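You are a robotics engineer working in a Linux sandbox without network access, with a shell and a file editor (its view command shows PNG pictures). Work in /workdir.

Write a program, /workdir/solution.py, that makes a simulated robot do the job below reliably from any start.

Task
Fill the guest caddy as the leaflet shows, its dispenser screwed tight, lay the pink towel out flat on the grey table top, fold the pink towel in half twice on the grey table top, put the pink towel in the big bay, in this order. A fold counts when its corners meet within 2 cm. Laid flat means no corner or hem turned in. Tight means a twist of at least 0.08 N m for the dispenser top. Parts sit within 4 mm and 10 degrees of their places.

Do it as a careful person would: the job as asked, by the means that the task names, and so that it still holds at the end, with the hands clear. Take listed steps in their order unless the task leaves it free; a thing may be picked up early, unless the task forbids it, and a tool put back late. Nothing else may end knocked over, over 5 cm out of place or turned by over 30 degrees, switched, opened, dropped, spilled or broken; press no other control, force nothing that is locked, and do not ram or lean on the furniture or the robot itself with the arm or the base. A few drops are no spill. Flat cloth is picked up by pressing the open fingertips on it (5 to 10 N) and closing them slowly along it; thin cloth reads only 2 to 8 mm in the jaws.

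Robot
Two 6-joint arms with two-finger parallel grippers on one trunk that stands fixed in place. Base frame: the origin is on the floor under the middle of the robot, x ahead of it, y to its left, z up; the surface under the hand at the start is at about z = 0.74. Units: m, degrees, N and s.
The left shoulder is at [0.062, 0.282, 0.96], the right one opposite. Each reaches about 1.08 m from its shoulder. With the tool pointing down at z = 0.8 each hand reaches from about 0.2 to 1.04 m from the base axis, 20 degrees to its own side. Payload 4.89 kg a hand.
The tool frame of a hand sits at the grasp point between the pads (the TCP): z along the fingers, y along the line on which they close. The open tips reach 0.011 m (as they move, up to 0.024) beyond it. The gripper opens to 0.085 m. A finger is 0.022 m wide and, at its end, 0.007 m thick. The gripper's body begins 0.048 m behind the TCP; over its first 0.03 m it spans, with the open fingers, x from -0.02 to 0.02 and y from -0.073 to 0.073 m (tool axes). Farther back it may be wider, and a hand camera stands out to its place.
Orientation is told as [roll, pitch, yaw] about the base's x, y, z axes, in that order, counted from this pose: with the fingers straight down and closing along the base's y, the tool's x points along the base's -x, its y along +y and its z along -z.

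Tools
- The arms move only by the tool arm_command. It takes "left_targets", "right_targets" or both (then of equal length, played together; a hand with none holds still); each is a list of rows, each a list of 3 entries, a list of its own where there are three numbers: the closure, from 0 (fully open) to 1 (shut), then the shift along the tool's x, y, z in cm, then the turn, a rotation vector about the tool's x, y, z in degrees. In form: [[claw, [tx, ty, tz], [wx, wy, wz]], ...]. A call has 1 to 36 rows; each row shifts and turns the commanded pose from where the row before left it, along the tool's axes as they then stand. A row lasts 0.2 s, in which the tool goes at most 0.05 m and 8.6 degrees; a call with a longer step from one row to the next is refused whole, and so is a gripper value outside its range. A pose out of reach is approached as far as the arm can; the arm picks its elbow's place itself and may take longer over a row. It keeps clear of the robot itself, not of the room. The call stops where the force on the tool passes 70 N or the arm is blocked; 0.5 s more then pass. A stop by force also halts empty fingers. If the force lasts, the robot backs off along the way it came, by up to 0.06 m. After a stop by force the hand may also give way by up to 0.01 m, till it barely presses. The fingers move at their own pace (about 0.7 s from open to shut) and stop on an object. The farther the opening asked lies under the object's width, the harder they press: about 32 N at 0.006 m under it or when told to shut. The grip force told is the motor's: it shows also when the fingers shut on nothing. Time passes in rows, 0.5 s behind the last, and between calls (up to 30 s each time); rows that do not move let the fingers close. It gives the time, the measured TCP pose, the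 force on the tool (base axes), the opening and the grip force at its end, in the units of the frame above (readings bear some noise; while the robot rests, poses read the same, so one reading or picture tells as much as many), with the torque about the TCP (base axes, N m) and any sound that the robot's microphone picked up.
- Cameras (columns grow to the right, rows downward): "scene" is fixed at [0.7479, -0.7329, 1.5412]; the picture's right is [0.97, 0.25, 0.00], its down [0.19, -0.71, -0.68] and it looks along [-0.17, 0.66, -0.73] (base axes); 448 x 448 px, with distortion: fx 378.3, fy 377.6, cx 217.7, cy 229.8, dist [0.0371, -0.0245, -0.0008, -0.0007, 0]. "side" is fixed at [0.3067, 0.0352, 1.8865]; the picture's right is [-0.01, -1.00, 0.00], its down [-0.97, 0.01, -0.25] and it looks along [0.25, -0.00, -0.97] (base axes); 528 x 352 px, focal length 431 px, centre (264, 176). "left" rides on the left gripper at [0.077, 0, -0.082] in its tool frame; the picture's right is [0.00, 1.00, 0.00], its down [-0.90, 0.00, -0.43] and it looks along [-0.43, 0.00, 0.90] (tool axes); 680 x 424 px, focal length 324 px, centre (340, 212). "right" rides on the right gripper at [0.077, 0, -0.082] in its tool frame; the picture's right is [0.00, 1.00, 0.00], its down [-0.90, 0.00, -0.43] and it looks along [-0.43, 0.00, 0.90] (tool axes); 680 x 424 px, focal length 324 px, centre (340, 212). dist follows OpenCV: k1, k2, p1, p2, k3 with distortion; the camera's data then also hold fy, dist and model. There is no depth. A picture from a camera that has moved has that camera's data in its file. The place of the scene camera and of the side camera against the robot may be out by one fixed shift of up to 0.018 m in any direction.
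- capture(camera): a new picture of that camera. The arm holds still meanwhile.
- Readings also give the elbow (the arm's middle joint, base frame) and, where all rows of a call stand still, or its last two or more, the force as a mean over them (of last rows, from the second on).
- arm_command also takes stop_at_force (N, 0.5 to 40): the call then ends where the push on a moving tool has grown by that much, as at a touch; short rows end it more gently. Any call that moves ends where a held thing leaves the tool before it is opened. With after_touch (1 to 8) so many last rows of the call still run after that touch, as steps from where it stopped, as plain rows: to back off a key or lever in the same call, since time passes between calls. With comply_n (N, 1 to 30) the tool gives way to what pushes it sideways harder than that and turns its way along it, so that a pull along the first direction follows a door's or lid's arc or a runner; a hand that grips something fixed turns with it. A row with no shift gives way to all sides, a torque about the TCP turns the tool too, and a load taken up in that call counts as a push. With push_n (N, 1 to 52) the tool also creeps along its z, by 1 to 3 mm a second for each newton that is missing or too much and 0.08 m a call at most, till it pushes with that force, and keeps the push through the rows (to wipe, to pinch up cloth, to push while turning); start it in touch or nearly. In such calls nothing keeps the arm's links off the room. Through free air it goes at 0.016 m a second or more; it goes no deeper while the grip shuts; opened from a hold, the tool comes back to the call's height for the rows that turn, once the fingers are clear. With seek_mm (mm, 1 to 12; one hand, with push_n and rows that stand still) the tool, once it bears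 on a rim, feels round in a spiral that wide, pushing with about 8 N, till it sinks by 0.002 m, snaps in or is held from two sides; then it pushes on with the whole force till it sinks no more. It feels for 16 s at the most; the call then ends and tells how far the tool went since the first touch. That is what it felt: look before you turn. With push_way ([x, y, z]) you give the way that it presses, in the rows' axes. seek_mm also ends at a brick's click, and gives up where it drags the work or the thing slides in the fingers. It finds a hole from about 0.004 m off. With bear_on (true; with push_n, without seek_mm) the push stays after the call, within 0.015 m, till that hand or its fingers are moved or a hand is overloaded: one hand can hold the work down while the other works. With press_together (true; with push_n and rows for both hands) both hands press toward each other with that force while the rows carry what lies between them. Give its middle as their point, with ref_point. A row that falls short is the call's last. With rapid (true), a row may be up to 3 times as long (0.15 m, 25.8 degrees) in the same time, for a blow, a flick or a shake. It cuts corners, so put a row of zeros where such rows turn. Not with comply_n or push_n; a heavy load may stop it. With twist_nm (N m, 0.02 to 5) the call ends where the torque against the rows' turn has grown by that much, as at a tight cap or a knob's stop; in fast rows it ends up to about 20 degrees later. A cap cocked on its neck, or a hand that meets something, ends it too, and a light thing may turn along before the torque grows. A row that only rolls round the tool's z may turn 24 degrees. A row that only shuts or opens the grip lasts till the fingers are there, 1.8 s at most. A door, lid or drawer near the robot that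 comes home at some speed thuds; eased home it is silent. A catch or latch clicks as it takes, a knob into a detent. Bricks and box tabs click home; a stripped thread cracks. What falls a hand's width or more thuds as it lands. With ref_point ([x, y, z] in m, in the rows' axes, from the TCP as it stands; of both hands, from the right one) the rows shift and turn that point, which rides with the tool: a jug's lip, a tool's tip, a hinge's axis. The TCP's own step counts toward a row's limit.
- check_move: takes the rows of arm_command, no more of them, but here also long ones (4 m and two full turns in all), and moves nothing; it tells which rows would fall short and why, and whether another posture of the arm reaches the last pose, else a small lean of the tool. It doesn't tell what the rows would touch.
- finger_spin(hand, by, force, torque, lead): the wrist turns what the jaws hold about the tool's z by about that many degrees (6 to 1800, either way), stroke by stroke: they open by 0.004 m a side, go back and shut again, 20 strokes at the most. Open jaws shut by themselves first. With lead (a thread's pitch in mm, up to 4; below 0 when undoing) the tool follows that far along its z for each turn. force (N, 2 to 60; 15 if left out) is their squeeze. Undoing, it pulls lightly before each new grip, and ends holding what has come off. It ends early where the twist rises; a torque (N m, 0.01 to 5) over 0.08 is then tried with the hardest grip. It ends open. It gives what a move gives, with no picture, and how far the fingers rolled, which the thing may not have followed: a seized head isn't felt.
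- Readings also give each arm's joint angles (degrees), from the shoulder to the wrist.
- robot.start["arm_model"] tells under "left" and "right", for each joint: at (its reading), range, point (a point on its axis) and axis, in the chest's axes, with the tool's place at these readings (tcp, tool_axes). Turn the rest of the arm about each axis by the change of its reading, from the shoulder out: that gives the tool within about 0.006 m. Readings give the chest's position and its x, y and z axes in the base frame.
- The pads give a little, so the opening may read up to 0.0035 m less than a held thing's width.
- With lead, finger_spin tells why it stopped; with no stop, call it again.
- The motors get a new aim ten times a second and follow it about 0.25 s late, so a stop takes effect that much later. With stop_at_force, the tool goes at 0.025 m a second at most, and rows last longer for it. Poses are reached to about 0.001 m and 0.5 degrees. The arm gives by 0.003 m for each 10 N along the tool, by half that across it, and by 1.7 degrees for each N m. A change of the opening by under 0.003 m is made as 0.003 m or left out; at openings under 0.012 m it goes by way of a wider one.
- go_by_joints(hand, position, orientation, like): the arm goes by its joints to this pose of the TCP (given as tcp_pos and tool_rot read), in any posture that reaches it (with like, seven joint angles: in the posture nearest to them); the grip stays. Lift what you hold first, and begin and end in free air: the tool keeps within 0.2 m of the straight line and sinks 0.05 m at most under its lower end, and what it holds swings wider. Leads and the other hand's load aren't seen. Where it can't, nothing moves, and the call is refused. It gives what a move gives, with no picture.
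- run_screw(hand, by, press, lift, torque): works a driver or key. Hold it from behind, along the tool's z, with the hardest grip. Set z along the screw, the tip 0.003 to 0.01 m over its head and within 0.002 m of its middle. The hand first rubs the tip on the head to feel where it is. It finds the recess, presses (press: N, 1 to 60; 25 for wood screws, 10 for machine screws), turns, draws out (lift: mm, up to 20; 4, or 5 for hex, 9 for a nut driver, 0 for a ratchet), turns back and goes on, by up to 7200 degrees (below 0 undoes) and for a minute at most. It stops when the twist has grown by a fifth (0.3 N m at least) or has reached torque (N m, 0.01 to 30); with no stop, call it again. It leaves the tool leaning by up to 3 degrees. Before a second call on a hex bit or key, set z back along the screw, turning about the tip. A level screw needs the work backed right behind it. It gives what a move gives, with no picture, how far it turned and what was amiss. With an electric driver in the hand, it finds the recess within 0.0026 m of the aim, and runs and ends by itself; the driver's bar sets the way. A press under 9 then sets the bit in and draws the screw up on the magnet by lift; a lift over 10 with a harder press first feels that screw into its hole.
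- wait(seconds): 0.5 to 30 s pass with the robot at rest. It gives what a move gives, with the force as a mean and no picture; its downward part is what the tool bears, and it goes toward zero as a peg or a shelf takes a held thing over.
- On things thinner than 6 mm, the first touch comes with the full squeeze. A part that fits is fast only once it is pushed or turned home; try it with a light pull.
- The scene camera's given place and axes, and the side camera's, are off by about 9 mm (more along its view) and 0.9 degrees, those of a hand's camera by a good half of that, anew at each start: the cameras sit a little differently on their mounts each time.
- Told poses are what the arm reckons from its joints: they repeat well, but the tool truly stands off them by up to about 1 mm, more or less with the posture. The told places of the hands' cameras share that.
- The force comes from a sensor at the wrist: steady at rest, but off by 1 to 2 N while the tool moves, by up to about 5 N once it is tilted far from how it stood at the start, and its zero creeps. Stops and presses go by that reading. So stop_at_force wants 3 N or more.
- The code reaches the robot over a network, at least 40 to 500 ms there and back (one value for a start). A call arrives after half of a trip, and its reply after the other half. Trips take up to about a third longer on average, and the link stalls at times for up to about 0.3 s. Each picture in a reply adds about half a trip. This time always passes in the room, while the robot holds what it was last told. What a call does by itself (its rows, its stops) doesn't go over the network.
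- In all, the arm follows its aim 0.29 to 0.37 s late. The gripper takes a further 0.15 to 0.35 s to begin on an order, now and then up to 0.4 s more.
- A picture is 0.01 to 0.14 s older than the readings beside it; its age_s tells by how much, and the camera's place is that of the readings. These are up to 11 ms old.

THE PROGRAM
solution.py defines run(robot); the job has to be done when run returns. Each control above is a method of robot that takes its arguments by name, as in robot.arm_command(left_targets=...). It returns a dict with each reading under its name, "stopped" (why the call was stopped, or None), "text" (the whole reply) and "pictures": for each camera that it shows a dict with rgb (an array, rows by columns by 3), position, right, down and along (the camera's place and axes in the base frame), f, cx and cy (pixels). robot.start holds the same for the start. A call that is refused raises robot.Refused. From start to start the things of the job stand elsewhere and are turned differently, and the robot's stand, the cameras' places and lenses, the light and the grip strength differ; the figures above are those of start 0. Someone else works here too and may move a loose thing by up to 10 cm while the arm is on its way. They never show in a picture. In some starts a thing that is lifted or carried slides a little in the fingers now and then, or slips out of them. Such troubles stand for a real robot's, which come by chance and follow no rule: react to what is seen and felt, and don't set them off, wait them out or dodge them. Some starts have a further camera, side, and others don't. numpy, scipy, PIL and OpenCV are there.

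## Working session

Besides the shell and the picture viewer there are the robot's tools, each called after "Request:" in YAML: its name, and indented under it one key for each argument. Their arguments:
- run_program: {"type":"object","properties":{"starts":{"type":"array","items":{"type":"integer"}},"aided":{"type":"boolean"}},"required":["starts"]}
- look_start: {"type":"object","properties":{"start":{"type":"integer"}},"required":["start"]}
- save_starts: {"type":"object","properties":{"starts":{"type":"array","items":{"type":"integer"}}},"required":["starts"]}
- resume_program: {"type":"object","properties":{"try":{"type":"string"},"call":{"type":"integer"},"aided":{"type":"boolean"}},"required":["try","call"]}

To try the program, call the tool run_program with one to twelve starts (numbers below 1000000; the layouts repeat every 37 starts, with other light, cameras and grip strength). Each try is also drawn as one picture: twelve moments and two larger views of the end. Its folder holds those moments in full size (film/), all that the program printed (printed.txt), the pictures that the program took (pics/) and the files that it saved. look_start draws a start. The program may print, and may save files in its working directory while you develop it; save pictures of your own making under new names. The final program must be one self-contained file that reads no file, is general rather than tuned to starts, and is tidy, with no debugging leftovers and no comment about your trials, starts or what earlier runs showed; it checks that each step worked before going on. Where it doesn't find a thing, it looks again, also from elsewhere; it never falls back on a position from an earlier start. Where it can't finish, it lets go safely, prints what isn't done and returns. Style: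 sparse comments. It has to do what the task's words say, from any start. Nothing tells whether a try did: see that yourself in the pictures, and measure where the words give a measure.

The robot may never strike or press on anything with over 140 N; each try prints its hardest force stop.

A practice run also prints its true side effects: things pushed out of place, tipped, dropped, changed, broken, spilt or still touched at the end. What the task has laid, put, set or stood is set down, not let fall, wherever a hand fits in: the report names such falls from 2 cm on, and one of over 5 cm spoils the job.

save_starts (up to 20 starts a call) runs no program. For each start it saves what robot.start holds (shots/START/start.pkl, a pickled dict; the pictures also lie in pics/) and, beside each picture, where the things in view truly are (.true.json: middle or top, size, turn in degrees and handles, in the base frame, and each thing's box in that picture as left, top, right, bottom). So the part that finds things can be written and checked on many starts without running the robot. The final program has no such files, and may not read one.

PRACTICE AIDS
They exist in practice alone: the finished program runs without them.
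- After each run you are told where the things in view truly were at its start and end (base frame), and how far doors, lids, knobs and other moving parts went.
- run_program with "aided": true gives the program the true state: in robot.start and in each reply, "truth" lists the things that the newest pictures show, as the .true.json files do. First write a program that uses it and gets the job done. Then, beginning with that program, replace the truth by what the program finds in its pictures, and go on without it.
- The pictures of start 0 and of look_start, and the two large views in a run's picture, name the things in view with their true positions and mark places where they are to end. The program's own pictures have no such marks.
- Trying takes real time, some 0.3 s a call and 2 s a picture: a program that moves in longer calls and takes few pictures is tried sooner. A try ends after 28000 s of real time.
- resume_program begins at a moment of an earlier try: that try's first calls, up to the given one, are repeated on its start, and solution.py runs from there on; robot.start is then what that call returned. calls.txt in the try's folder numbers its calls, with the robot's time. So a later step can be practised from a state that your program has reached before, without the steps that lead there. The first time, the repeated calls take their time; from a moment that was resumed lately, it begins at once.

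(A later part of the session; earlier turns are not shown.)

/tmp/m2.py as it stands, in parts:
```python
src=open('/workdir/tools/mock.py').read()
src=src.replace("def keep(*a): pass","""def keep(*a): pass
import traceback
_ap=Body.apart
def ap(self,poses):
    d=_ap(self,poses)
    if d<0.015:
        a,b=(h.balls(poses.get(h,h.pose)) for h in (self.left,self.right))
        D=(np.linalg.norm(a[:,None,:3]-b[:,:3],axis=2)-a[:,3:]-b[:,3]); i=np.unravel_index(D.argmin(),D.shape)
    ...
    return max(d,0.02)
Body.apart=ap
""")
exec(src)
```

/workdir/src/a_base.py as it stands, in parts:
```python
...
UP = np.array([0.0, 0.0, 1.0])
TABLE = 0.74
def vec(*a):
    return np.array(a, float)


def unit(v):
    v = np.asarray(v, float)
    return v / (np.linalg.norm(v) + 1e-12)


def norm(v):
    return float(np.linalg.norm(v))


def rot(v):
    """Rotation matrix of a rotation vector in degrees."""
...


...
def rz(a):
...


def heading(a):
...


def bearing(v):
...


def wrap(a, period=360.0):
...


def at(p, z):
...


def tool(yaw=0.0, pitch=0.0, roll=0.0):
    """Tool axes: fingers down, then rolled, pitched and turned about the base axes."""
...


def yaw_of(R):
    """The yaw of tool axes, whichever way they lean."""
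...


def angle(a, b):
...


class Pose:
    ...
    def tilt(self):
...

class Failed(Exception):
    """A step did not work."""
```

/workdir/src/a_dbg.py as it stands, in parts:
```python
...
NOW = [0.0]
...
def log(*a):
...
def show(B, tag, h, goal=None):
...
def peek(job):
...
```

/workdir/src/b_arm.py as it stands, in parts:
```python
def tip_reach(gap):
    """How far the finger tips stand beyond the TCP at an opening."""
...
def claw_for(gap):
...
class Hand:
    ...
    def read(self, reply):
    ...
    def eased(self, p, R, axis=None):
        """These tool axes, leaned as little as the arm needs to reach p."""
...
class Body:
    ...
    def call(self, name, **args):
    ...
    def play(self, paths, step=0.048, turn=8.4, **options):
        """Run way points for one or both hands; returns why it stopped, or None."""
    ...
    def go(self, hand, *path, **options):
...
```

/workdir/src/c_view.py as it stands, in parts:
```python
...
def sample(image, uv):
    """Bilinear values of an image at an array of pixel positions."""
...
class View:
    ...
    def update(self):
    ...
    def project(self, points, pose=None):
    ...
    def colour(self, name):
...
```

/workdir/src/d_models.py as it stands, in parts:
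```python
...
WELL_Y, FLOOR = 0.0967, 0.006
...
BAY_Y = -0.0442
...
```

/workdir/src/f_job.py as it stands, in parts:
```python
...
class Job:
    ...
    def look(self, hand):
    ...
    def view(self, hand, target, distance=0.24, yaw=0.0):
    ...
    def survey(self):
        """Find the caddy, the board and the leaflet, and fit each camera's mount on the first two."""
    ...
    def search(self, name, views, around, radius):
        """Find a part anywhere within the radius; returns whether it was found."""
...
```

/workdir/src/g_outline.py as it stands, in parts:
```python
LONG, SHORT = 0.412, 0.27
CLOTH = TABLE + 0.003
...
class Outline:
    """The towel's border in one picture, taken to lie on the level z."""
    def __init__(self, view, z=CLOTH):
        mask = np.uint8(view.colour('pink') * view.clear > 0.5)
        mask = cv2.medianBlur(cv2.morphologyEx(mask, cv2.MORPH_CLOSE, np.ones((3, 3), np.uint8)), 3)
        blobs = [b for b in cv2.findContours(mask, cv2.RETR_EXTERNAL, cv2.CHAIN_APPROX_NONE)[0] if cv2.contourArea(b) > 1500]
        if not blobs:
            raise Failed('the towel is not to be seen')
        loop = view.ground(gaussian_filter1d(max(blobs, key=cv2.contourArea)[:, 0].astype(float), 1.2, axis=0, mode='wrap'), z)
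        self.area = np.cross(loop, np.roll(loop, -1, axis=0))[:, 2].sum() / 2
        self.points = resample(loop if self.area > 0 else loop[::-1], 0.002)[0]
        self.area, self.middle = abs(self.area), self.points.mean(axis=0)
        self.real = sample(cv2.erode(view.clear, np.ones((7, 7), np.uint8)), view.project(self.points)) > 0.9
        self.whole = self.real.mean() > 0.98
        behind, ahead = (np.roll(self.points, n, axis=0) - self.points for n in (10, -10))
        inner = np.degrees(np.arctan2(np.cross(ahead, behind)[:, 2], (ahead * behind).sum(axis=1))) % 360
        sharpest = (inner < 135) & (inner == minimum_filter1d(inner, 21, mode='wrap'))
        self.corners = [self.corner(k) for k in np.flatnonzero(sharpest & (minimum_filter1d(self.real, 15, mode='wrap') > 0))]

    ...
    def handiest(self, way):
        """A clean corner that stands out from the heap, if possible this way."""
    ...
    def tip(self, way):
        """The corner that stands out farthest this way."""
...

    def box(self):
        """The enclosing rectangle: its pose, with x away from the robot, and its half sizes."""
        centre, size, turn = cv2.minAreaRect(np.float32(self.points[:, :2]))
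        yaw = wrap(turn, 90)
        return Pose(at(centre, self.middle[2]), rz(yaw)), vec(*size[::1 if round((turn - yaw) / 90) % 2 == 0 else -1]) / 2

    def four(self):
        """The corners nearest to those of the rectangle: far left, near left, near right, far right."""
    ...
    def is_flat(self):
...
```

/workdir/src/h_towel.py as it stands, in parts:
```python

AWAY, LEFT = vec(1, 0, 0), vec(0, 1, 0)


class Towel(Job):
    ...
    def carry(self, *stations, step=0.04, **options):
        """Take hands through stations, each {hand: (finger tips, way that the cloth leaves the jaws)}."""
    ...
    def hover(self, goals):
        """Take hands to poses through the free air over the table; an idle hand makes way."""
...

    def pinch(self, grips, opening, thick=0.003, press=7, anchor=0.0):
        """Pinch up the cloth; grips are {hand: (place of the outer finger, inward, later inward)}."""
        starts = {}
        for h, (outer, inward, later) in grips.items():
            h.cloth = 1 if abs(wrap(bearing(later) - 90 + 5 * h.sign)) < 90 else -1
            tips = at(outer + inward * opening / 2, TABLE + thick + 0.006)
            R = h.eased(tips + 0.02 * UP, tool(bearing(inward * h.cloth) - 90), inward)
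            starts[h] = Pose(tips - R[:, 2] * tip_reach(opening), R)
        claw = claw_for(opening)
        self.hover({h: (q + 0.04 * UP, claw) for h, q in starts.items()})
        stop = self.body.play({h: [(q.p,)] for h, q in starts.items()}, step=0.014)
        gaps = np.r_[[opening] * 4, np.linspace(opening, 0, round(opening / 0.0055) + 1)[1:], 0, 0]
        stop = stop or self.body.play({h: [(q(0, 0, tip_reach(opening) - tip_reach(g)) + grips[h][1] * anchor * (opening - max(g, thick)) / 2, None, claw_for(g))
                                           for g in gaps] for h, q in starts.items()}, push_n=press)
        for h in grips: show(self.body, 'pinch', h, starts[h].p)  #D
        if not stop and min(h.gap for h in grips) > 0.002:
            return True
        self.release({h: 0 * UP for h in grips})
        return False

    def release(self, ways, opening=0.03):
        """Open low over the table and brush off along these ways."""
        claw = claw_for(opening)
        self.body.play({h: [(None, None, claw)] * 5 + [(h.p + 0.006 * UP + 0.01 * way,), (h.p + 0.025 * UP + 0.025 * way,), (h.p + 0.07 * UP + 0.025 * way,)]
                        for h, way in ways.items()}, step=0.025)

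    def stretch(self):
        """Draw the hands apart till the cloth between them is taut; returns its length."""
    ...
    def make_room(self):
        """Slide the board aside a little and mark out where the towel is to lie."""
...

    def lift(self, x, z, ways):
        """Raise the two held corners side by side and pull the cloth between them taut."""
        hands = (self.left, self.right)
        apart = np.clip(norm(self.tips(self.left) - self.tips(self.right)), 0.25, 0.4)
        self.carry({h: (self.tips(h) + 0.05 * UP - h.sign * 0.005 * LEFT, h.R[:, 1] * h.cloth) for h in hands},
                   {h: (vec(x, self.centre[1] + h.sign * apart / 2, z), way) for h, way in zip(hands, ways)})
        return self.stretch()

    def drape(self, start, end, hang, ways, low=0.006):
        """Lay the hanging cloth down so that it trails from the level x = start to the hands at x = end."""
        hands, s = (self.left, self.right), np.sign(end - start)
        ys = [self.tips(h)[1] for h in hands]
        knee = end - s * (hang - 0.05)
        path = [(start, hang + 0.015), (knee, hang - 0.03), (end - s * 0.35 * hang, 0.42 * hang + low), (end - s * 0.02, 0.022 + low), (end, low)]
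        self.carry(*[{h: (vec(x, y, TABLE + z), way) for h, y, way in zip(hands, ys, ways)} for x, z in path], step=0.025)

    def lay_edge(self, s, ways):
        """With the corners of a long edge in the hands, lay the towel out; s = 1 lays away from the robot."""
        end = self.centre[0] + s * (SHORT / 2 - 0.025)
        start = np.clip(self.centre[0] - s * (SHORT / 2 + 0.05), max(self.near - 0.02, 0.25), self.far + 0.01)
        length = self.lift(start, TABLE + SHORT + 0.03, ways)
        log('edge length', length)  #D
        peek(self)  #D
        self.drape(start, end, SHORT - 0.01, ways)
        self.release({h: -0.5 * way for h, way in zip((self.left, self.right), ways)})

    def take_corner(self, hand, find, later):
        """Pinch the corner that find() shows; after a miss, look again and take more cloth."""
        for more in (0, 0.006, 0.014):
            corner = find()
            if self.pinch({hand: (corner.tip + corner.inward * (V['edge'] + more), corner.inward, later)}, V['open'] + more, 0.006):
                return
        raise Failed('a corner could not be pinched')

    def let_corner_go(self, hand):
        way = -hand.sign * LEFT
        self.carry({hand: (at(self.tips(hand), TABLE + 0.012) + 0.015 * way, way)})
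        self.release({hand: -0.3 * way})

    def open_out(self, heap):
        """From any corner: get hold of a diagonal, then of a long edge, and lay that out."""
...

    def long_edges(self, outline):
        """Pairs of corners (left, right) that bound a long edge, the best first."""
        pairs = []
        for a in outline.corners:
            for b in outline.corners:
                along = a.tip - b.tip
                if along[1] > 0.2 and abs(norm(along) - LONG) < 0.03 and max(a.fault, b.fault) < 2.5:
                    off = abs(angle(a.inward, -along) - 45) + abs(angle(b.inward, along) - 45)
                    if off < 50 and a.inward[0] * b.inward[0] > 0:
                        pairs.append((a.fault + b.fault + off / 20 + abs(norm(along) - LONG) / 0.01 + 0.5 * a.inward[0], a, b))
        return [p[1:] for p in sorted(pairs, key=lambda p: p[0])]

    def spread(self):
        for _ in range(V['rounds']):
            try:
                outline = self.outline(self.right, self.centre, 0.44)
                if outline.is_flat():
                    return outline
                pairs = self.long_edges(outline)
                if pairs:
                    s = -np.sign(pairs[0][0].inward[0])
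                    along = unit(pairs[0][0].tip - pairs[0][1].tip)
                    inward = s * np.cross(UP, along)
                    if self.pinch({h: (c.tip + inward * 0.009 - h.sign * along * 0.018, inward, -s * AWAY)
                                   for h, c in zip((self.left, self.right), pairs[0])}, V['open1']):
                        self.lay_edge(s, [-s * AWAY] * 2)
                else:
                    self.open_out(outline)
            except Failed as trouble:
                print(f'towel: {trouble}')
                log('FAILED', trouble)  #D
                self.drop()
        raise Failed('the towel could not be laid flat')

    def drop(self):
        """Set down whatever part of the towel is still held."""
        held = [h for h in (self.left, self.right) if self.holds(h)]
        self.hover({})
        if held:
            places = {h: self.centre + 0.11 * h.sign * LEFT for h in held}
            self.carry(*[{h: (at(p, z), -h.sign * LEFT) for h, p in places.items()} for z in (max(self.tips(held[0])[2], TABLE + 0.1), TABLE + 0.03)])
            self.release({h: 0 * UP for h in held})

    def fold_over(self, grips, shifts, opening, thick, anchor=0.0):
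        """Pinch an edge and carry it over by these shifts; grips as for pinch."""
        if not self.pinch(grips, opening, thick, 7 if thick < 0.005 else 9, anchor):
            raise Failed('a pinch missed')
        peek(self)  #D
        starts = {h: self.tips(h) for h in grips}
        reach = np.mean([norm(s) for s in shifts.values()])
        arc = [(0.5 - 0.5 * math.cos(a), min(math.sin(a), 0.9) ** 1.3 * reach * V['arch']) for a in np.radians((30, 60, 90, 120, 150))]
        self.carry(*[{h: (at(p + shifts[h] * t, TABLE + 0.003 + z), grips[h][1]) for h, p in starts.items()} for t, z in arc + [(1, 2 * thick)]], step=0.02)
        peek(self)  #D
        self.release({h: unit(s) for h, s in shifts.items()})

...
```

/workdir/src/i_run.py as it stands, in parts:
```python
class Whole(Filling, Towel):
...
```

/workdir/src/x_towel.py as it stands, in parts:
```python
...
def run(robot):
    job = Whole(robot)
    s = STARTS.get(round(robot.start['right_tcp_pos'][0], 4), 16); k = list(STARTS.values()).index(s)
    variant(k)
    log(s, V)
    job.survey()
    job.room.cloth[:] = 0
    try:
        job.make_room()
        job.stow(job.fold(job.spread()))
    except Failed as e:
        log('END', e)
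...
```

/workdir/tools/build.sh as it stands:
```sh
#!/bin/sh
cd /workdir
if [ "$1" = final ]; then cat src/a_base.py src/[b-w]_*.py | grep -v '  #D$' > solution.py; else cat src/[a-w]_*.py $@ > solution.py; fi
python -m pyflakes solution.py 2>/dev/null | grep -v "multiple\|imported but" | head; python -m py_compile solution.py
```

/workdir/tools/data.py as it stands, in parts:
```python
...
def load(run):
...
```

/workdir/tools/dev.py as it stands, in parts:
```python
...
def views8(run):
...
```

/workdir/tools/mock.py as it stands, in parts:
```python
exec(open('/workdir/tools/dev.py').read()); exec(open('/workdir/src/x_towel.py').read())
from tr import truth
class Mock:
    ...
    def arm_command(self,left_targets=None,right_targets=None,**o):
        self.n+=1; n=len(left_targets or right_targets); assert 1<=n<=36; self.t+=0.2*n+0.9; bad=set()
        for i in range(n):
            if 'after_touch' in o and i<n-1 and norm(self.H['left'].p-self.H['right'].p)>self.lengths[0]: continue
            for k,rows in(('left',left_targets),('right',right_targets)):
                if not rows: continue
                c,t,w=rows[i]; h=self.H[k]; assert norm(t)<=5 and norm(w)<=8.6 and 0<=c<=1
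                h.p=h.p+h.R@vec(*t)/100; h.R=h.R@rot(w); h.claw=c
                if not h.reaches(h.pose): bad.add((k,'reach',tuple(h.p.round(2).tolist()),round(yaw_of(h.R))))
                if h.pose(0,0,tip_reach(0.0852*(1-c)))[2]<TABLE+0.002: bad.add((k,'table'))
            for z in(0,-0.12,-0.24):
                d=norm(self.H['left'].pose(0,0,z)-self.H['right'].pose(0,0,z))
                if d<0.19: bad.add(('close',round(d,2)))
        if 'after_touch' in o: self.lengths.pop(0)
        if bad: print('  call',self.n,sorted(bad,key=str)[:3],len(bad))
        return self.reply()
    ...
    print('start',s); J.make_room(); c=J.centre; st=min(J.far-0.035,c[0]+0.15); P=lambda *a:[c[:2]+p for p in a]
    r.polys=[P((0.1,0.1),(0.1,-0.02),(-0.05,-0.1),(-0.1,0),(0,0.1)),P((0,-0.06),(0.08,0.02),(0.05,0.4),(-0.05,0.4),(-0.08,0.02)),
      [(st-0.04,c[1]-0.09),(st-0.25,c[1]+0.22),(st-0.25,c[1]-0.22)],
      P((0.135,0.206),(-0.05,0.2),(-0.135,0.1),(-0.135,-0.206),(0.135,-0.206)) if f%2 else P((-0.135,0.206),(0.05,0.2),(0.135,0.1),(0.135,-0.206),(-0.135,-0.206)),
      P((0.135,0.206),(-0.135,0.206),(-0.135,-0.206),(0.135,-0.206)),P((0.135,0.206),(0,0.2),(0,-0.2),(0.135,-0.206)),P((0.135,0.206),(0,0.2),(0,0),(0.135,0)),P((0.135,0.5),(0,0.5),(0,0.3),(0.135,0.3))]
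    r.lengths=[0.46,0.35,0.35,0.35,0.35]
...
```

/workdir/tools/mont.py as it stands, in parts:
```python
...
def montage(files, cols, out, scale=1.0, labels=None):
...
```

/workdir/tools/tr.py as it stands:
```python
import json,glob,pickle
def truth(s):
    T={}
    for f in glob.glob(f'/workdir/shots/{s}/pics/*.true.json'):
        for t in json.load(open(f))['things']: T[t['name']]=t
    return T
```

```bash
cd /workdir; cp -r src old/src_3; python - <<'EOF'
import re
s=open('src/g_outline.py').read()
s=s.replace("""        mask = np.uint8(view.colour('pink')""","""        self.view = view
        mask = np.uint8(view.colour('pink')""")
s=s.replace("""    def box(self):""","""    def seam(self, start, way):
        \"\"\"How clearly an edge runs on over the cloth from a place, about this way.\"\"\"
        along, across = np.arange(0.012, 0.075, 0.002)[:, None, None], np.arange(-0.012, 0.0121, 0.001)[:, None]
        best = 0
        for turn in range(-14, 15, 2):
            d = rz(turn) @ way
            light = sample(self.view.light, self.view.project(start + along * d + across * np.cross(UP, d)))
            sharp = light - gaussian_filter1d(light, 3, axis=1)
            best = max(best, np.abs(np.median(sharp, axis=0))[5:-5].max())
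        return best

    def upper_flap(self):
        \"\"\"Of the towel doubled along its diagonal, the corner of the flap that lies on top.\"\"\"
        right, left = self.tip(heading(-25)), self.tip(heading(25))
        between = self.points[(self.points[:, 1] > right.tip[1]) & (self.points[:, 1] < left.tip[1]) & self.real
                              & (self.points[:, 0] > min(left.tip[0], right.tip[0]) - 0.09)]
        if len(between) < 15:
            return right
        notch = between[((between - right.tip) @ np.cross(left.tip - right.tip, UP)).argmin()]
        self.dbg = notch, [self.seam(notch, unit(notch - c.tip)) for c in (right, left)]  #D
        return max(right, left, key=lambda c: self.seam(notch, unit(notch - c.tip)))

    def box(self):""")
open('src/g_outline.py','w').write(s)
EOF
cat > /tmp/v2.py <<'EOF'
import sys,re,glob
__name__='x'; exec(open('/workdir/tools/t_outline.py').read())
ims=[];lab=[]
for d in sorted(glob.glob('runs/'+sys.argv[1]+'_*')):
    L=open(d+'/log.txt').read().split('\n'); st=0
    V={v.tag:v for v in views8(d[5:])}
    for l in L:
        m=re.search(r'diagonal (0\S+)',l)
        if m: st=float(m[1])>0.42
        m=re.search(r'pic (\d+)',l)
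        if m and st:
            st=0; v=V[int(m[1])]; o=Outline(v); o.dbg=None; c=o.upper_flap(); im=bgr(v.raw).copy()
            cv2.circle(im,tuple(v.project(c.tip).astype(int)),8,(255,0,0),2)
            if o.dbg: cv2.circle(im,tuple(v.project(o.dbg[0]).astype(int)),4,(0,255,0),1)
            ims.append(im[:300,100:620]); lab.append(d[14:]+(' %.3f %.3f'%tuple(o.dbg[1]) if o.dbg else '')+' f%.1f'%c.fault)
montage(ims,4,'v/m.png',0.75,lab)
EOF
python /tmp/v2.py 011
```

```text
(no output)
```

View /workdir/v/m.png

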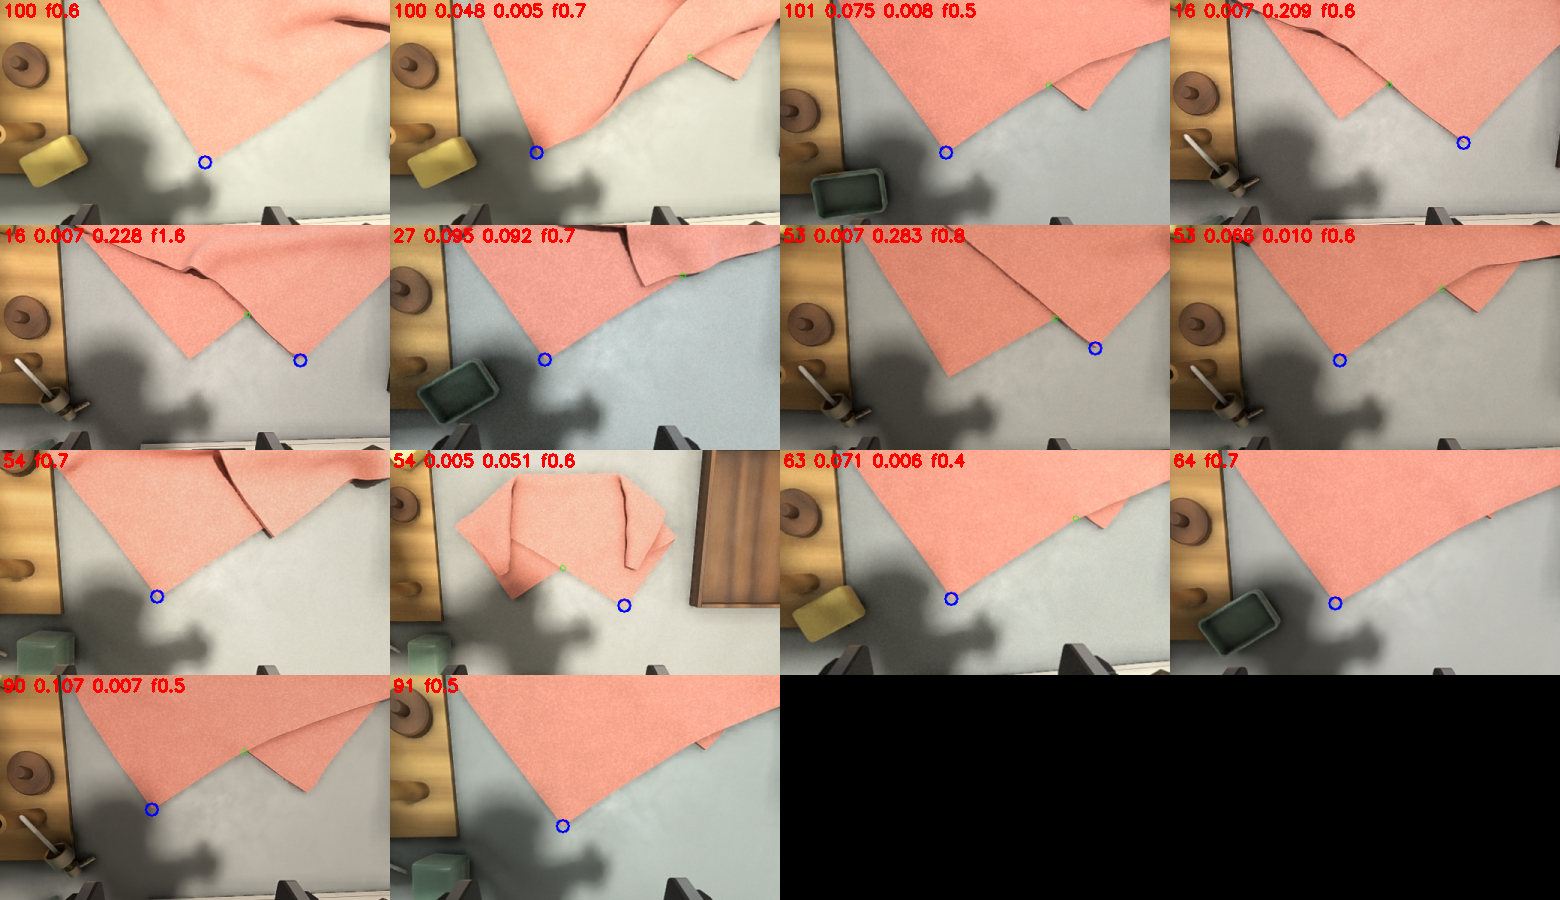

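```bash
cd /workdir; python - <<'EOF'
import pickle,glob,numpy as np
for s in range(0,37,3):
    d=pickle.load(open(f'shots/{s}/start.pkl','rb')); p=d['pictures']['scene']
    print(s,np.round(p['position'],2),np.round(p['along'],2),round(p['f']),p['rgb'].shape,p.get('dist'), 'side' in d['pictures'])
EOF
ls runs/011_start*/pics/*scene.png | grep -v 000_ | head -30
```

```text
0 [ 0.75 -0.73  1.54] [-0.17  0.66 -0.73] 378 (448, 448, 3) [ 0.0371 -0.0245 -0.0008 -0.0007  0.    ] True
3 [ 0.05 -0.8   1.49] [ 0.35  0.67 -0.65] 469 (448, 448, 3) [ 0.0371 -0.0245 -0.0008 -0.0007  0.    ] True
6 [ 0.95 -0.56  1.71] [-0.36  0.45 -0.82] 324 (448, 448, 3) [ 0.0371 -0.0245 -0.0008 -0.0007  0.    ] True
9 [-0.66 -0.97  1.95] [ 0.63  0.47 -0.62] 611 (448, 448, 3) [ 0.0371 -0.0245 -0.0008 -0.0007  0.    ] True
12 [ 0.05 -0.79  1.47] [ 0.43  0.61 -0.66] 441 (448, 448, 3) [ 0.0371 -0.0245 -0.0008 -0.0007  0.    ] True
15 [ 1.   -0.48  1.74] [-0.32  0.47 -0.82] 376 (448, 448, 3) [ 0.0371 -0.0245 -0.0008 -0.0007  0.    ] True
18 [ 0.9  -0.58  1.58] [-0.38  0.53 -0.75] 307 (448, 448, 3) [ 0.0371 -0.0245 -0.0008 -0.0007  0.    ] True
21 [ 0.21 -1.22  1.77] [ 0.17  0.75 -0.63] 549 (448, 448, 3) [ 0.0371 -0.0245 -0.0008 -0.0007  0.    ] True
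24 [ 0.31 -0.77  2.09] [ 0.11  0.52 -0.85] 460 (448, 448, 3) [ 0.0371 -0.0245 -0.0008 -0.0007  0.    ] True
27 [ 0.82 -0.85  1.57] [-0.25  0.63 -0.73] 377 (448, 448, 3) [ 0.0371 -0.0245 -0.0008 -0.0007  0.    ] True
30 [ 0.81 -0.64  1.79] [-0.16  0.48 -0.86] 373 (448, 448, 3) [ 0.0371 -0.0245 -0.0008 -0.0007  0.    ] True
33 [ 0.5  -0.89  1.51] [ 0.02  0.78 -0.62] 450 (448, 448, 3) [ 0.0371 -0.0245 -0.0008 -0.0007  0.    ] True
36 [ 0.71 -0.96  1.98] [-0.13  0.59 -0.79] 516 (448, 448, 3) [ 0.0371 -0.0245 -0.0008 -0.0007  0.    ] True
runs/011_start100/pics/062_scene.png
runs/011_start100/pics/128_scene.png
runs/011_start101/pics/091_scene.png
runs/011_start101/pics/172_scene.png
runs/011_start16/pics/055_scene.png
runs/011_start16/pics/090_scene.png
runs/011_start16/pics/102_scene.png
runs/011_start17/pics/098_scene.png
runs/011_start26/pics/100_scene.png
runs/011_start26/pics/113_scene.png
runs/011_start27/pics/070_scene.png
runs/011_start53/pics/081_scene.png
runs/011_start53/pics/170_scene.png
runs/011_start54/pics/070_scene.png
runs/011_start54/pics/156_scene.png
runs/011_start63/pics/079_scene.png
runs/011_start63/pics/091_scene.png
runs/011_start63/pics/103_scene.png
runs/011_start63/pics/115_scene.png
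runs/011_start64/pics/214_scene.png
runs/011_start90/pics/131_scene.png
runs/011_start91/pics/139_scene.png
runs/011_start91/pics/150_scene.png
runs/011_start91/pics/161_scene.png
```

```bash
cd /workdir; python - <<'EOF'
s=open('src/g_outline.py').read()
a=s.index("    def upper_flap"); b=s.index("    def box(self):")
s=s[:a]+'''    def right_flap_on_top(self):
        """Of the towel doubled along its diagonal, which flap lies uppermost."""
        right, left = self.tip(heading(-25)), self.tip(heading(25))
        between = self.points[(self.points[:, 1] > right.tip[1]) & (self.points[:, 1] < left.tip[1]) & self.real
                              & (self.points[:, 0] > min(left.tip[0], right.tip[0]) - 0.09)]
        if len(between) < 15:
            return True
        notch = between[((between - right.tip) @ np.cross(left.tip - right.tip, UP)).argmin()]
        return self.seam(notch, unit(notch - right.tip)) > self.seam(notch, unit(notch - left.tip))

'''+s[b:]
open('src/g_outline.py','w').write(s)

s=open('src/h_towel.py').read()
def sub(a,b,new):
    global s
    i=s.index(a); j=s.index(b) if b else len(s); s=s[:i]+new+s[j:]
s=s.replace("AWAY, LEFT = vec(1, 0, 0), vec(0, 1, 0)","AWAY, LEFT = vec(1, 0, 0), vec(0, 1, 0)\nHANG = 0.228")
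sub("    def pinch(","    def release(",'''    def pinch(self, grips, opening, tilt, thick=0.003, press=7):
        """Pinch up the cloth, the outer finger tilted down; grips are {hand: (its place, inward, later inward)}."""
        starts = {}
        for h, (outer, inward, later) in grips.items():
            h.cloth = 1 if abs(wrap(bearing(later) - 90 + 5 * h.sign)) < 90 else -1
            tips = at(outer + inward * opening / 2, TABLE + thick + 0.005)
            R = h.eased(tips + 0.02 * UP, rot(np.cross(inward, UP) * tilt) @ tool(bearing(inward * h.cloth) - 90), inward)
            starts[h] = Pose(tips - R[:, 2] * tip_reach(opening), R)
        claw = claw_for(opening)
        self.hover({h: (q + 0.03 * UP, claw) for h, q in starts.items()})
        stop = self.body.play({h: [(q.p + 0.008 * UP,), (q.p,)] for h, q in starts.items()}, step=0.012)
        stop = stop or self.body.play({h: [(None,)] * 6 for h in grips}, push_n=press)
        for h in grips: show(self.body, 'press', h, starts[h].p); log('   lever %.3f' % (np.cross(UP, h.torque) @ grips[h][1] / -max(h.force[2], 1)))  #D
        gaps = np.r_[np.linspace(opening, 0, round(opening / 0.005) + 1)[1:], 0, 0]
        stop = stop or self.body.play({h: [(None, None, claw_for(g)) for g in gaps] for h in grips}, push_n=press)
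        for h in grips: show(self.body, 'pinch', h, starts[h].p)  #D
        if not stop and min(h.gap for h in grips) > 0.002:
            return True
        self.release({h: 0 * UP for h in grips}, opening)
        return False

''')
sub("    def lift(","    def long_edges(",'''    def lift(self, x, z, ways):
        """Raise the two held corners side by side and pull the cloth between them taut."""
        hands = (self.left, self.right)
        apart = np.clip(norm(self.tips(self.left) - self.tips(self.right)), 0.25, 0.4)
        self.carry({h: (self.tips(h) + 0.05 * UP - h.sign * 0.005 * LEFT, h.R[:, 1] * h.cloth) for h in hands},
                   {h: (vec(x, self.centre[1] + h.sign * apart / 2, z), way) for h, way in zip(hands, ways)})
        return self.stretch()

    def shake(self, hands, way):
        rows = {h.side + '_targets': [[1.0, (h.R.T @ way * 100 * s).tolist(), [0, 0, 0]] for s in (1, -1, -1, 1, 1, -1, -1, 1, 0, 0)] for h in hands}
        self.body.call('arm_command', **rows, rapid=True)

    def drape(self, start, end, hang, ways, low=0.006):
        """Lay the hanging cloth down so that it trails from the level x = start to the hands at x = end."""
        hands, s = (self.left, self.right), np.sign(end - start)
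        ys = [self.tips(h)[1] for h in hands]
        path = [(start, hang + 0.02), (start + s * 0.035, hang - 0.015), (end - s * 0.4 * hang, 0.45 * hang + low),
                (end - s * 0.035, 0.02 + low), (end - s * 0.01, low + 0.002), (end, low)]
        self.carry(*[{h: (vec(x, y, TABLE + z), way) for h, y, way in zip(hands, ys, ways)} for x, z in path], step=0.025)

    def side(self, s):
        """The level x from which the towel is laid out; s = 1 lays away from the robot."""
        return np.clip(self.centre[0] - s * (SHORT / 2 + 0.07), max(self.near - 0.03, 0.25), self.far + 0.015)

    def lay(self, s, ways):
        self.drape(self.side(s), self.centre[0] + s * (SHORT / 2 - 0.035), HANG, ways)
        self.release({h: -0.5 * way for h, way in zip((self.left, self.right), ways)})

    def lay_edge(self, s):
        """With the corners of a long edge in the hands, lift the towel and lay it out."""
        ways = [unit(vec(-s, -k, 0)) for k in (1, -1)]
        length = self.lift(self.side(s), TABLE + HANG + 0.05, ways)
        log('edge length', length)  #D
        peek(self)  #D
        if V['shake2']:
            self.shake((self.left, self.right), s * 0.05 * AWAY + 0.02 * UP)
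            peek(self)  #D
        self.lay(s, ways)

    def take_corner(self, hand, corner, find, later):
        """Pinch a corner; after a miss, find() it again and try with more tilt. Returns the corner."""
        for more in (0, 4, 8, -3):
            corner = corner or find()
            if self.pinch({hand: (corner.tip + corner.inward * V['edge'], corner.inward, later)}, V['open'], V['tilt'] + more, 0.005):
                return corner
            corner = None
        raise Failed('a corner could not be pinched')

    def let_corner_go(self, hand):
        way = -hand.sign * LEFT
        self.carry({hand: (at(self.tips(hand), TABLE + 0.014) + 0.03 * way, way)})
        self.release({hand: -0.3 * way})

    def trailing(self, hand):
        """The best corner of the towel that trails from a hand."""
        way = -hand.sign * LEFT
        outline = self.outline(self.other(hand), self.centre + 0.06 * way, 0.36)
        last = outline.tip(way)
        corners = [c for c in outline.corners if (last.tip - c.tip) @ way < 0.09 and (c.tip - self.tips(hand)) @ way > 0.21]
        return min(corners + [last], key=lambda c: c.fault + (last.tip - c.tip) @ way / 0.2 + angle(c.inward, -way) / 200)

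    def trail(self, hand):
        """Hang the towel from the held corner and drag it till a clean corner trails behind."""
        way, c = -hand.sign * LEFT, self.centre
        self.carry({hand: (self.tips(hand) + 0.03 * UP, hand.R[:, 1] * hand.cloth)}, step=0.01)
        self.look(hand)  #D
        for turn in (0, 45, -45):
            self.hover({})
            self.carry({hand: (self.tips(hand) + 0.1 * UP, hand.R[:, 1] * hand.cloth)}, {hand: (c + 0.16 * way + 0.53 * UP, rz(turn) @ way)})
            peek(self)  #D
            if turn or V['shake1']:
                self.shake([hand], 0.07 * UP + 0.02 * AWAY)
                peek(self)  #D
            self.carry(*[{hand: (c + way * d + z * UP, rz(turn) @ way)} for d, z in ((0.13, 0.46), (0.07, 0.41), (-0.1, 0.34), (-0.27, 0.27))])
            corner = self.trailing(hand)
            log('trailing', corner.tip, corner.fault, norm(corner.tip - self.tips(hand)))  #D
            if corner.fault < 1.15:
                break
        return corner

    def open_out(self, heap):
        """From any corner: get hold of a long edge, if need be by way of a diagonal, and lay that out."""
        hand, c, ways = self.left, self.centre, (-LEFT, LEFT)
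        start = min(self.far - 0.035, c[0] + 0.15)
        self.take_corner(hand, heap.handiest(heading(55)), lambda: self.outline(self.right, c, 0.44).handiest(heading(55)), -LEFT)
        for _ in range(2):
            other = self.other(hand)
            corner = self.take_corner(other, self.trail(hand), lambda: self.trailing(hand), hand.sign * LEFT)
            s = -np.sign(np.cross(self.tips(hand) - corner.tip, corner.inward)[2]) * -hand.sign
            length = self.lift(c[0], TABLE + 0.28, ways)
            log('diagonal', length, s)  #D
            peek(self)  #D
            if 0.335 < length < 0.405:
                return self.lay_edge(s)
            self.drape(start, start - 0.25, 0.21, ways, 0.03)
            if length > 0.4:
                break
            self.let_corner_go(hand)
            hand = other
        else:
            raise Failed('no long edge was found')
        self.let_corner_go(self.right)
        flaps = vec(start - 0.11, c[1] - 0.05, 0)
        outline = self.outline(self.right, flaps, 0.33)
        s = 1 if outline.right_flap_on_top() else -1
        log('flap', s)  #D
        self.take_corner(self.right, outline.tip(heading(-18)), lambda: self.outline(self.right, flaps, 0.33).tip(heading(-18)), unit(vec(-s, 1, 0)))
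        self.lay_edge(s)

''')
sub("    def long_edges(","    def drop(",'''    def long_edges(self, outline):
        """Pairs of corners (left, right) that bound a long edge, the best first."""
        pairs = []
        for a in outline.corners:
            for b in outline.corners:
                along = a.tip - b.tip
                if along[1] > 0.25 and abs(norm(along) - LONG) < 0.025 and max(a.fault, b.fault) < (2.2 if outline.area > 0.75 * LONG * SHORT else 1.2):
                    off = abs(angle(a.inward, -along) - 45) + abs(angle(b.inward, along) - 45)
                    if off < 35 and np.cross(along, a.inward)[2] * np.cross(along, b.inward)[2] > 0:
                        pairs.append((a.fault + b.fault + off / 20 + abs(norm(along) - LONG) / 0.01 + 0.5 * a.inward[0], a, b))
        return [p[1:] for p in sorted(pairs, key=lambda p: p[0])]

    def spread(self):
        for _ in range(V['rounds']):
            try:
                outline = self.outline(self.right, self.centre, 0.52)
                if outline.is_flat():
                    return outline
                if NOW[0] > V['limit']: break  #D
                pairs = self.long_edges(outline)
                if pairs:
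                    s = np.sign(np.cross(pairs[0][0].tip - pairs[0][1].tip, pairs[0][0].inward)[2])
                    if self.pinch({h: (c.tip + c.inward * V['edge'], c.inward, vec(-s, -h.sign, 0))
                                   for h, c in zip((self.left, self.right), pairs[0])}, V['open'], V['tilt']):
                        self.lay_edge(s)
                else:
                    self.open_out(outline)
            except Failed as trouble:
                print(f'towel: {trouble}')
                log('FAILED', trouble)  #D
                self.drop()
        raise Failed('the towel could not be laid flat')

''')
sub("    def fold_over(",None,'''    def fold_over(self, grips, shifts, opening, tilt, thick):
        """Pinch an edge and carry it over by these shifts; grips as for pinch."""
        if not any(self.pinch(grips, opening, tilt + more, thick, 7 if thick < 0.005 else 9) for more in (0, 4)):
            raise Failed('a pinch missed')
        starts = {h: self.tips(h) for h in grips}
        reach = np.mean([norm(s) for s in shifts.values()])
        arc = [(0.5 - 0.5 * math.cos(a), math.sin(a) ** 1.3 * reach * V['arch']) for a in np.radians((30, 60, 90, 120, 150))]
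        stations = [{h: (at(p + shifts[h] * t, TABLE + 0.003 + z), grips[h][1] * (1 - t) + grips[h][2] * t) for h, p in starts.items()}
                    for t, z in arc + [(1, 2 * thick)]]
        self.carry(*stations[:3], step=0.02)
        peek(self)  #D
        self.carry(*stations[3:], step=0.02)
        peek(self)  #D
        self.release({h: unit(s) for h, s in shifts.items()})

    def fold(self, flat):
        far_left, near_left, near_right, far_right = (c.tip for c in flat.four())
        ends = {self.left: (far_left, near_left), self.right: (far_right, near_right)}
        y = unit(near_left - near_right)
        x = np.cross(y, UP)
        o = 0.042
        if V['f1'] == 'across':
            self.fold_over({h: (p - h.sign * 0.016 * y, -x, -x) for h, (p, _) in ends.items()},
                           {h: q - p + 1.5 * o * x for h, (p, q) in ends.items()}, o, V['tilt'], 0.003)
        else:
            self.fold_over({h: (p, unit(-x - h.sign * y), unit(-x + h.sign * y)) for h, (p, _) in ends.items()},
                           {h: q - p + 1.06 * o * x - h.sign * 0.2 * o * y for h, (p, q) in ends.items()}, o, V['tilt'], 0.003)
        pose, half = self.outline(self.right, flat.middle - 0.06 * AWAY, 0.4, CLOTH + 0.003).box()
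        x, y = pose.R[:, 0], pose.R[:, 1]
        o = V['open2']
        if V['f2'] == 'across':
            self.fold_over({self.right: (pose(-0.012, -half[1] - 0.002, 0), y, y)}, {self.right: (2 * half[1] - 1.5 * o) * y}, o, 7, 0.006)
        else:
            self.fold_over({self.right: (pose(-0.012 - o / 2, 0.013 - half[1], 0), x, x)}, {self.right: 2 * (half[1] - 0.02) * y}, o, 0, 0.006)
        return self.outline(self.left, pose(0, 0.1, 0), 0.3, CLOTH + 0.006)

    def stow(self, packet):
        hand, room, (pose, half) = self.left, self.room, packet.box()
        o, bay = V['open3'], room.caddy(0, BAY_Y, FLOOR)
        if V['f3'] == 'spine':
            way = pose.R[:, 1]
            self.pinch({hand: (pose(0, -half[1], 0), way, way)}, o, 8, 0.016, press=V['press3'])
            start = self.tips(hand)
            turned = room.caddy.R[:, 0] * hand.cloth
            self.carry({hand: (at(start + 0.05 * way, TABLE + 0.1), way)}, {hand: (at(start + 0.13 * way, TABLE + 0.23), way)}, step=0.025)
            peek(self)  #D
            self.carry({hand: (at(bay + 0.115 * turned, TABLE + 0.23), turned)})
            hang = 2 * half[1] - o
            self.carry(*[{hand: (bay + turned * d + z * UP, turned)} for d, z in ((0.115, hang + 0.02), (0.08, hang - 0.03), (-0.03, 0.06), (o * 0.8 - half[1], 0.012))], step=0.02)
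            self.release({hand: -0.3 * turned})
        else:
            way = pose.R[:, 0]
            self.pinch({hand: (pose.p - way * o / 2, way, way)}, o, 0, 0.016, press=V['press3'])
            way = hand.R[:, 1] * hand.cloth
            turned = rz(room.caddy.yaw - pose.yaw + (90 if yaw_of(hand.R) < 0 else -90)) @ way
            self.carry({hand: (at(pose.p, TABLE + 0.14), way)}, step=0.02)
            peek(self)  #D
            self.carry({hand: (at(bay, TABLE + 0.14), turned)})
            self.carry({hand: (bay + 0.04 * UP, turned)}, {hand: (bay + 0.012 * UP, turned)}, step=0.012)
            self.body.go(hand, *[(hand.p + UP * (tip_reach(g) - tip_reach(0)), None, claw_for(g)) for g in np.linspace(0.015, o, 8)], (None,), (None,), (hand.p + 0.08 * UP,))
        self.outline(hand, bay, 0.3, CLOTH + 0.012)
''')
open('src/h_towel.py','w').write(s)
open('src/x_towel.py','w').write('''
import pickle as _p
STARTS = %s
def run(robot):
    job = Whole(robot)
    s = STARTS.get(round(robot.start['right_tcp_pos'][0], 4), 16); k = list(STARTS.values()).index(s)
    variant(k)
    log(s, V)
    job.survey()
    job.room.cloth[:] = 0
    try:
        job.make_room()
        job.stow(job.fold(job.spread()))
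    except Failed as e:
        log('END', e)
def variant(k):
    V.update(edge=0, open=0.042, tilt=(0, 3, 6)[k %% 3], rounds=8, limit=200, shake1=k %% 2, shake2=k // 2 %% 2, arch=0.42, f1=('across', 'bisector')[k // 3 %% 2],
             f2=('across', 'along')[k %% 4 == 3], open2=(0.045, 0.06)[k // 6], f3=('short', 'spine')[k %% 2], open3=(0.083, 0.055, 0.065, 0.055)[k %% 4], press3=(9, 14)[k // 4 %% 2])
''' % 'XXX')
EOF
cat > tools/startsmap.py <<'EOF'
import sys,pickle,re
m={round(pickle.load(open(f'/workdir/shots/{s}/start.pkl','rb'))['right_tcp_pos'][0],4):int(s) for s in sys.argv[1:]}
assert len(m)==len(sys.argv)-1
s=open('/workdir/src/x_towel.py').read(); open('/workdir/src/x_towel.py','w').write(re.sub(r'STARTS = .*','STARTS = %s'%m,s))
EOF
ls shots | tr '\n' ' '; python - <<'EOF'
import sys; sys.path.insert(0,'/workdir/tools')
from tr import truth
import numpy as np
for s in range(37):
    T=truth(s); c=T['guest caddy']['centre']; out=[]
    for n,t in T.items():
        if n in('square dispenser bottle','round guest jar','wooden jar lid','oblong soap holder','yellow guest soap','dispenser top'):
            p=np.array(t['centre'])-c
            if p[1]>-0.625: out.append('%s(%.2f,%.3f)'%(n.split()[-1],p[0],p[1]))
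    if all(float(o.split(',')[1][:-1])<-0.53 for o in out): print(s,c[:2],out)
EOF
```

```text
0 1 10 100 101 11 12 13 14 15 16 17 18 19 2 20 21 22 23 24 25 26 27 28 29 3 30 31 32 33 34 35 36 37 38 39 4 5 53 54 6 63 64 7 8 9 90 91 16 [0.445, 0.18] ['lid(0.03,-0.584)', 'soap(-0.10,-0.606)', 'top(0.12,-0.551)']
17 [0.495, 0.18] ['bottle(0.23,-0.598)', 'lid(0.01,-0.585)', 'soap(-0.12,-0.583)']
26 [0.445, 0.18] ['lid(0.02,-0.589)', 'soap(0.14,-0.557)']
32 [0.495, 0.18] ['bottle(-0.13,-0.540)', 'lid(0.02,-0.566)', 'soap(0.16,-0.531)']
33 [0.595, 0.23] ['lid(0.02,-0.585)', 'holder(0.20,-0.577)', 'top(-0.16,-0.555)']Traceback (most recent call last):
  File "<stdin>", line 5, in <module>
KeyError: 'guest caddy'
```

Request:
save_starts:
  starts: [128,165,202,70,107]

```text
shots/128: start.pkl, pics/000_scene.true.json, pics/000_right.true.json, pics/000_left.true.json, pics/000_side.true.json
shots/165: start.pkl, pics/000_scene.true.json, pics/000_right.true.json, pics/000_left.true.json, pics/000_side.true.json
shots/202: start.pkl, pics/000_scene.true.json, pics/000_right.true.json, pics/000_left.true.json, pics/000_side.true.json
shots/70: start.pkl, pics/000_scene.true.json, pics/000_right.true.json, pics/000_left.true.json, pics/000_side.true.json
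shots/107: start.pkl, pics/000_scene.true.json, pics/000_right.true.json, pics/000_left.true.json, pics/000_side.true.json
```

```bash
cd /workdir; sed -i "s/s = -np.sign(np.cross(self.tips(hand) - corner.tip, corner.inward)\[2\]) \* -hand.sign/s = np.sign(np.cross(self.tips(hand) - corner.tip, corner.inward)[2]) * hand.sign/; s/ \/ -max(h.force\[2\], 1)/ \/ max(h.force[2], 1)/" src/h_towel.py
python tools/startsmap.py 17 54 91 128 165 202 16 53 90 33 70 107
python - <<'EOF'
s=open('/workdir/tools/mock.py').read()
s=s.replace("assert norm(t)<=5 and norm(w)<=8.6","assert norm(t)<=(15 if 'rapid' in o else 5) and norm(w)<=8.6")
s=s.replace("P((0,-0.06),(0.08,0.02)","P((0.1,0.1),(0.1,-0.02),(-0.05,-0.1),(-0.1,0),(0,0.1)),P((0,-0.06),(0.08,0.02)")
s=s.replace("P((0.135,0.206),(0,0.2),(0,-0.2),(0.135,-0.206)),P((0.135,0.206),(0,0.2),(0,0),(0.135,0))","P((-0.135,0.206),(0,0.2),(0,-0.2),(-0.135,-0.206)),P((-0.135,0.206),(0,0.2),(0,0),(-0.135,0))")
s=s.replace("(34,5))","(34,5),(9,7))")
open('/workdir/tools/mock.py','w').write(s)
EOF
python /tmp/m2.py 2>&1 | cut -c1-260 | head -60
```

```text
start 9
  time 190.2 calls 66 0
start 15
  time 194.09999999999994 calls 67 0
start 3
  time 195.6 calls 68 0
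start 16
  call 12 [('left', 'reach', (0.5, -0.33, 1.36), 0)] 1
  call 31 [('right', 'reach', (0.23, -0.36, 1.02), 45)] 1
  call 41 [('right', 'reach', (0.23, -0.37, 1.02), 45)] 1
  time 201.89999999999998 calls 69 0
start 0
  time 191.99999999999997 calls 66 0
start 34
  call 12 [('left', 'reach', (0.5, -0.33, 1.36), 0)] 1
  time 195.09999999999994 calls 67 0
start 9
  call 31 [('left', 'reach', (0.2, -0.0, 1.02), -45), ('right', 'reach', (0.2, -0.36, 1.02), 45)] 2
  call 41 [('left', 'reach', (0.2, 0.01, 1.02), -45), ('right', 'reach', (0.2, -0.37, 1.02), 45)] 2
  time 200.69999999999993 calls 69 0
```

```bash
cd /workdir; python - <<'EOF'
s=open('src/h_towel.py').read()
s=s.replace("for s in (1, -1, -1, 1, 1, -1, -1, 1, 0, 0)]","for s in beats + (0, 0)]").replace("def shake(self, hands, way):","def shake(self, hands, way, beats):")
s=s.replace("s * 0.05 * AWAY + 0.02 * UP)","s * 0.055 * AWAY + 0.02 * UP, (1, 1, -1, -1) * 2)").replace("0.07 * UP + 0.02 * AWAY)","0.075 * UP - 0.06 * way, (1, -1, 0) * 3)").replace("0.16 * way + 0.53 * UP","0.16 * way + 0.51 * UP")
open('src/h_towel.py','w').write(s)
EOF
python /tmp/m2.py 2>&1 | cut -c1-260 | head -60; tools/build.sh src/x_towel.py
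```

```text
start 9
  time 190.0 calls 66 0
start 15
  time 194.09999999999994 calls 67 0
start 3
  time 195.6 calls 68 0
start 16
  time 202.09999999999997 calls 69 0
start 0
  time 191.99999999999997 calls 66 0
start 34
  time 195.29999999999993 calls 67 0
start 9
  time 200.69999999999993 calls 69 0
```

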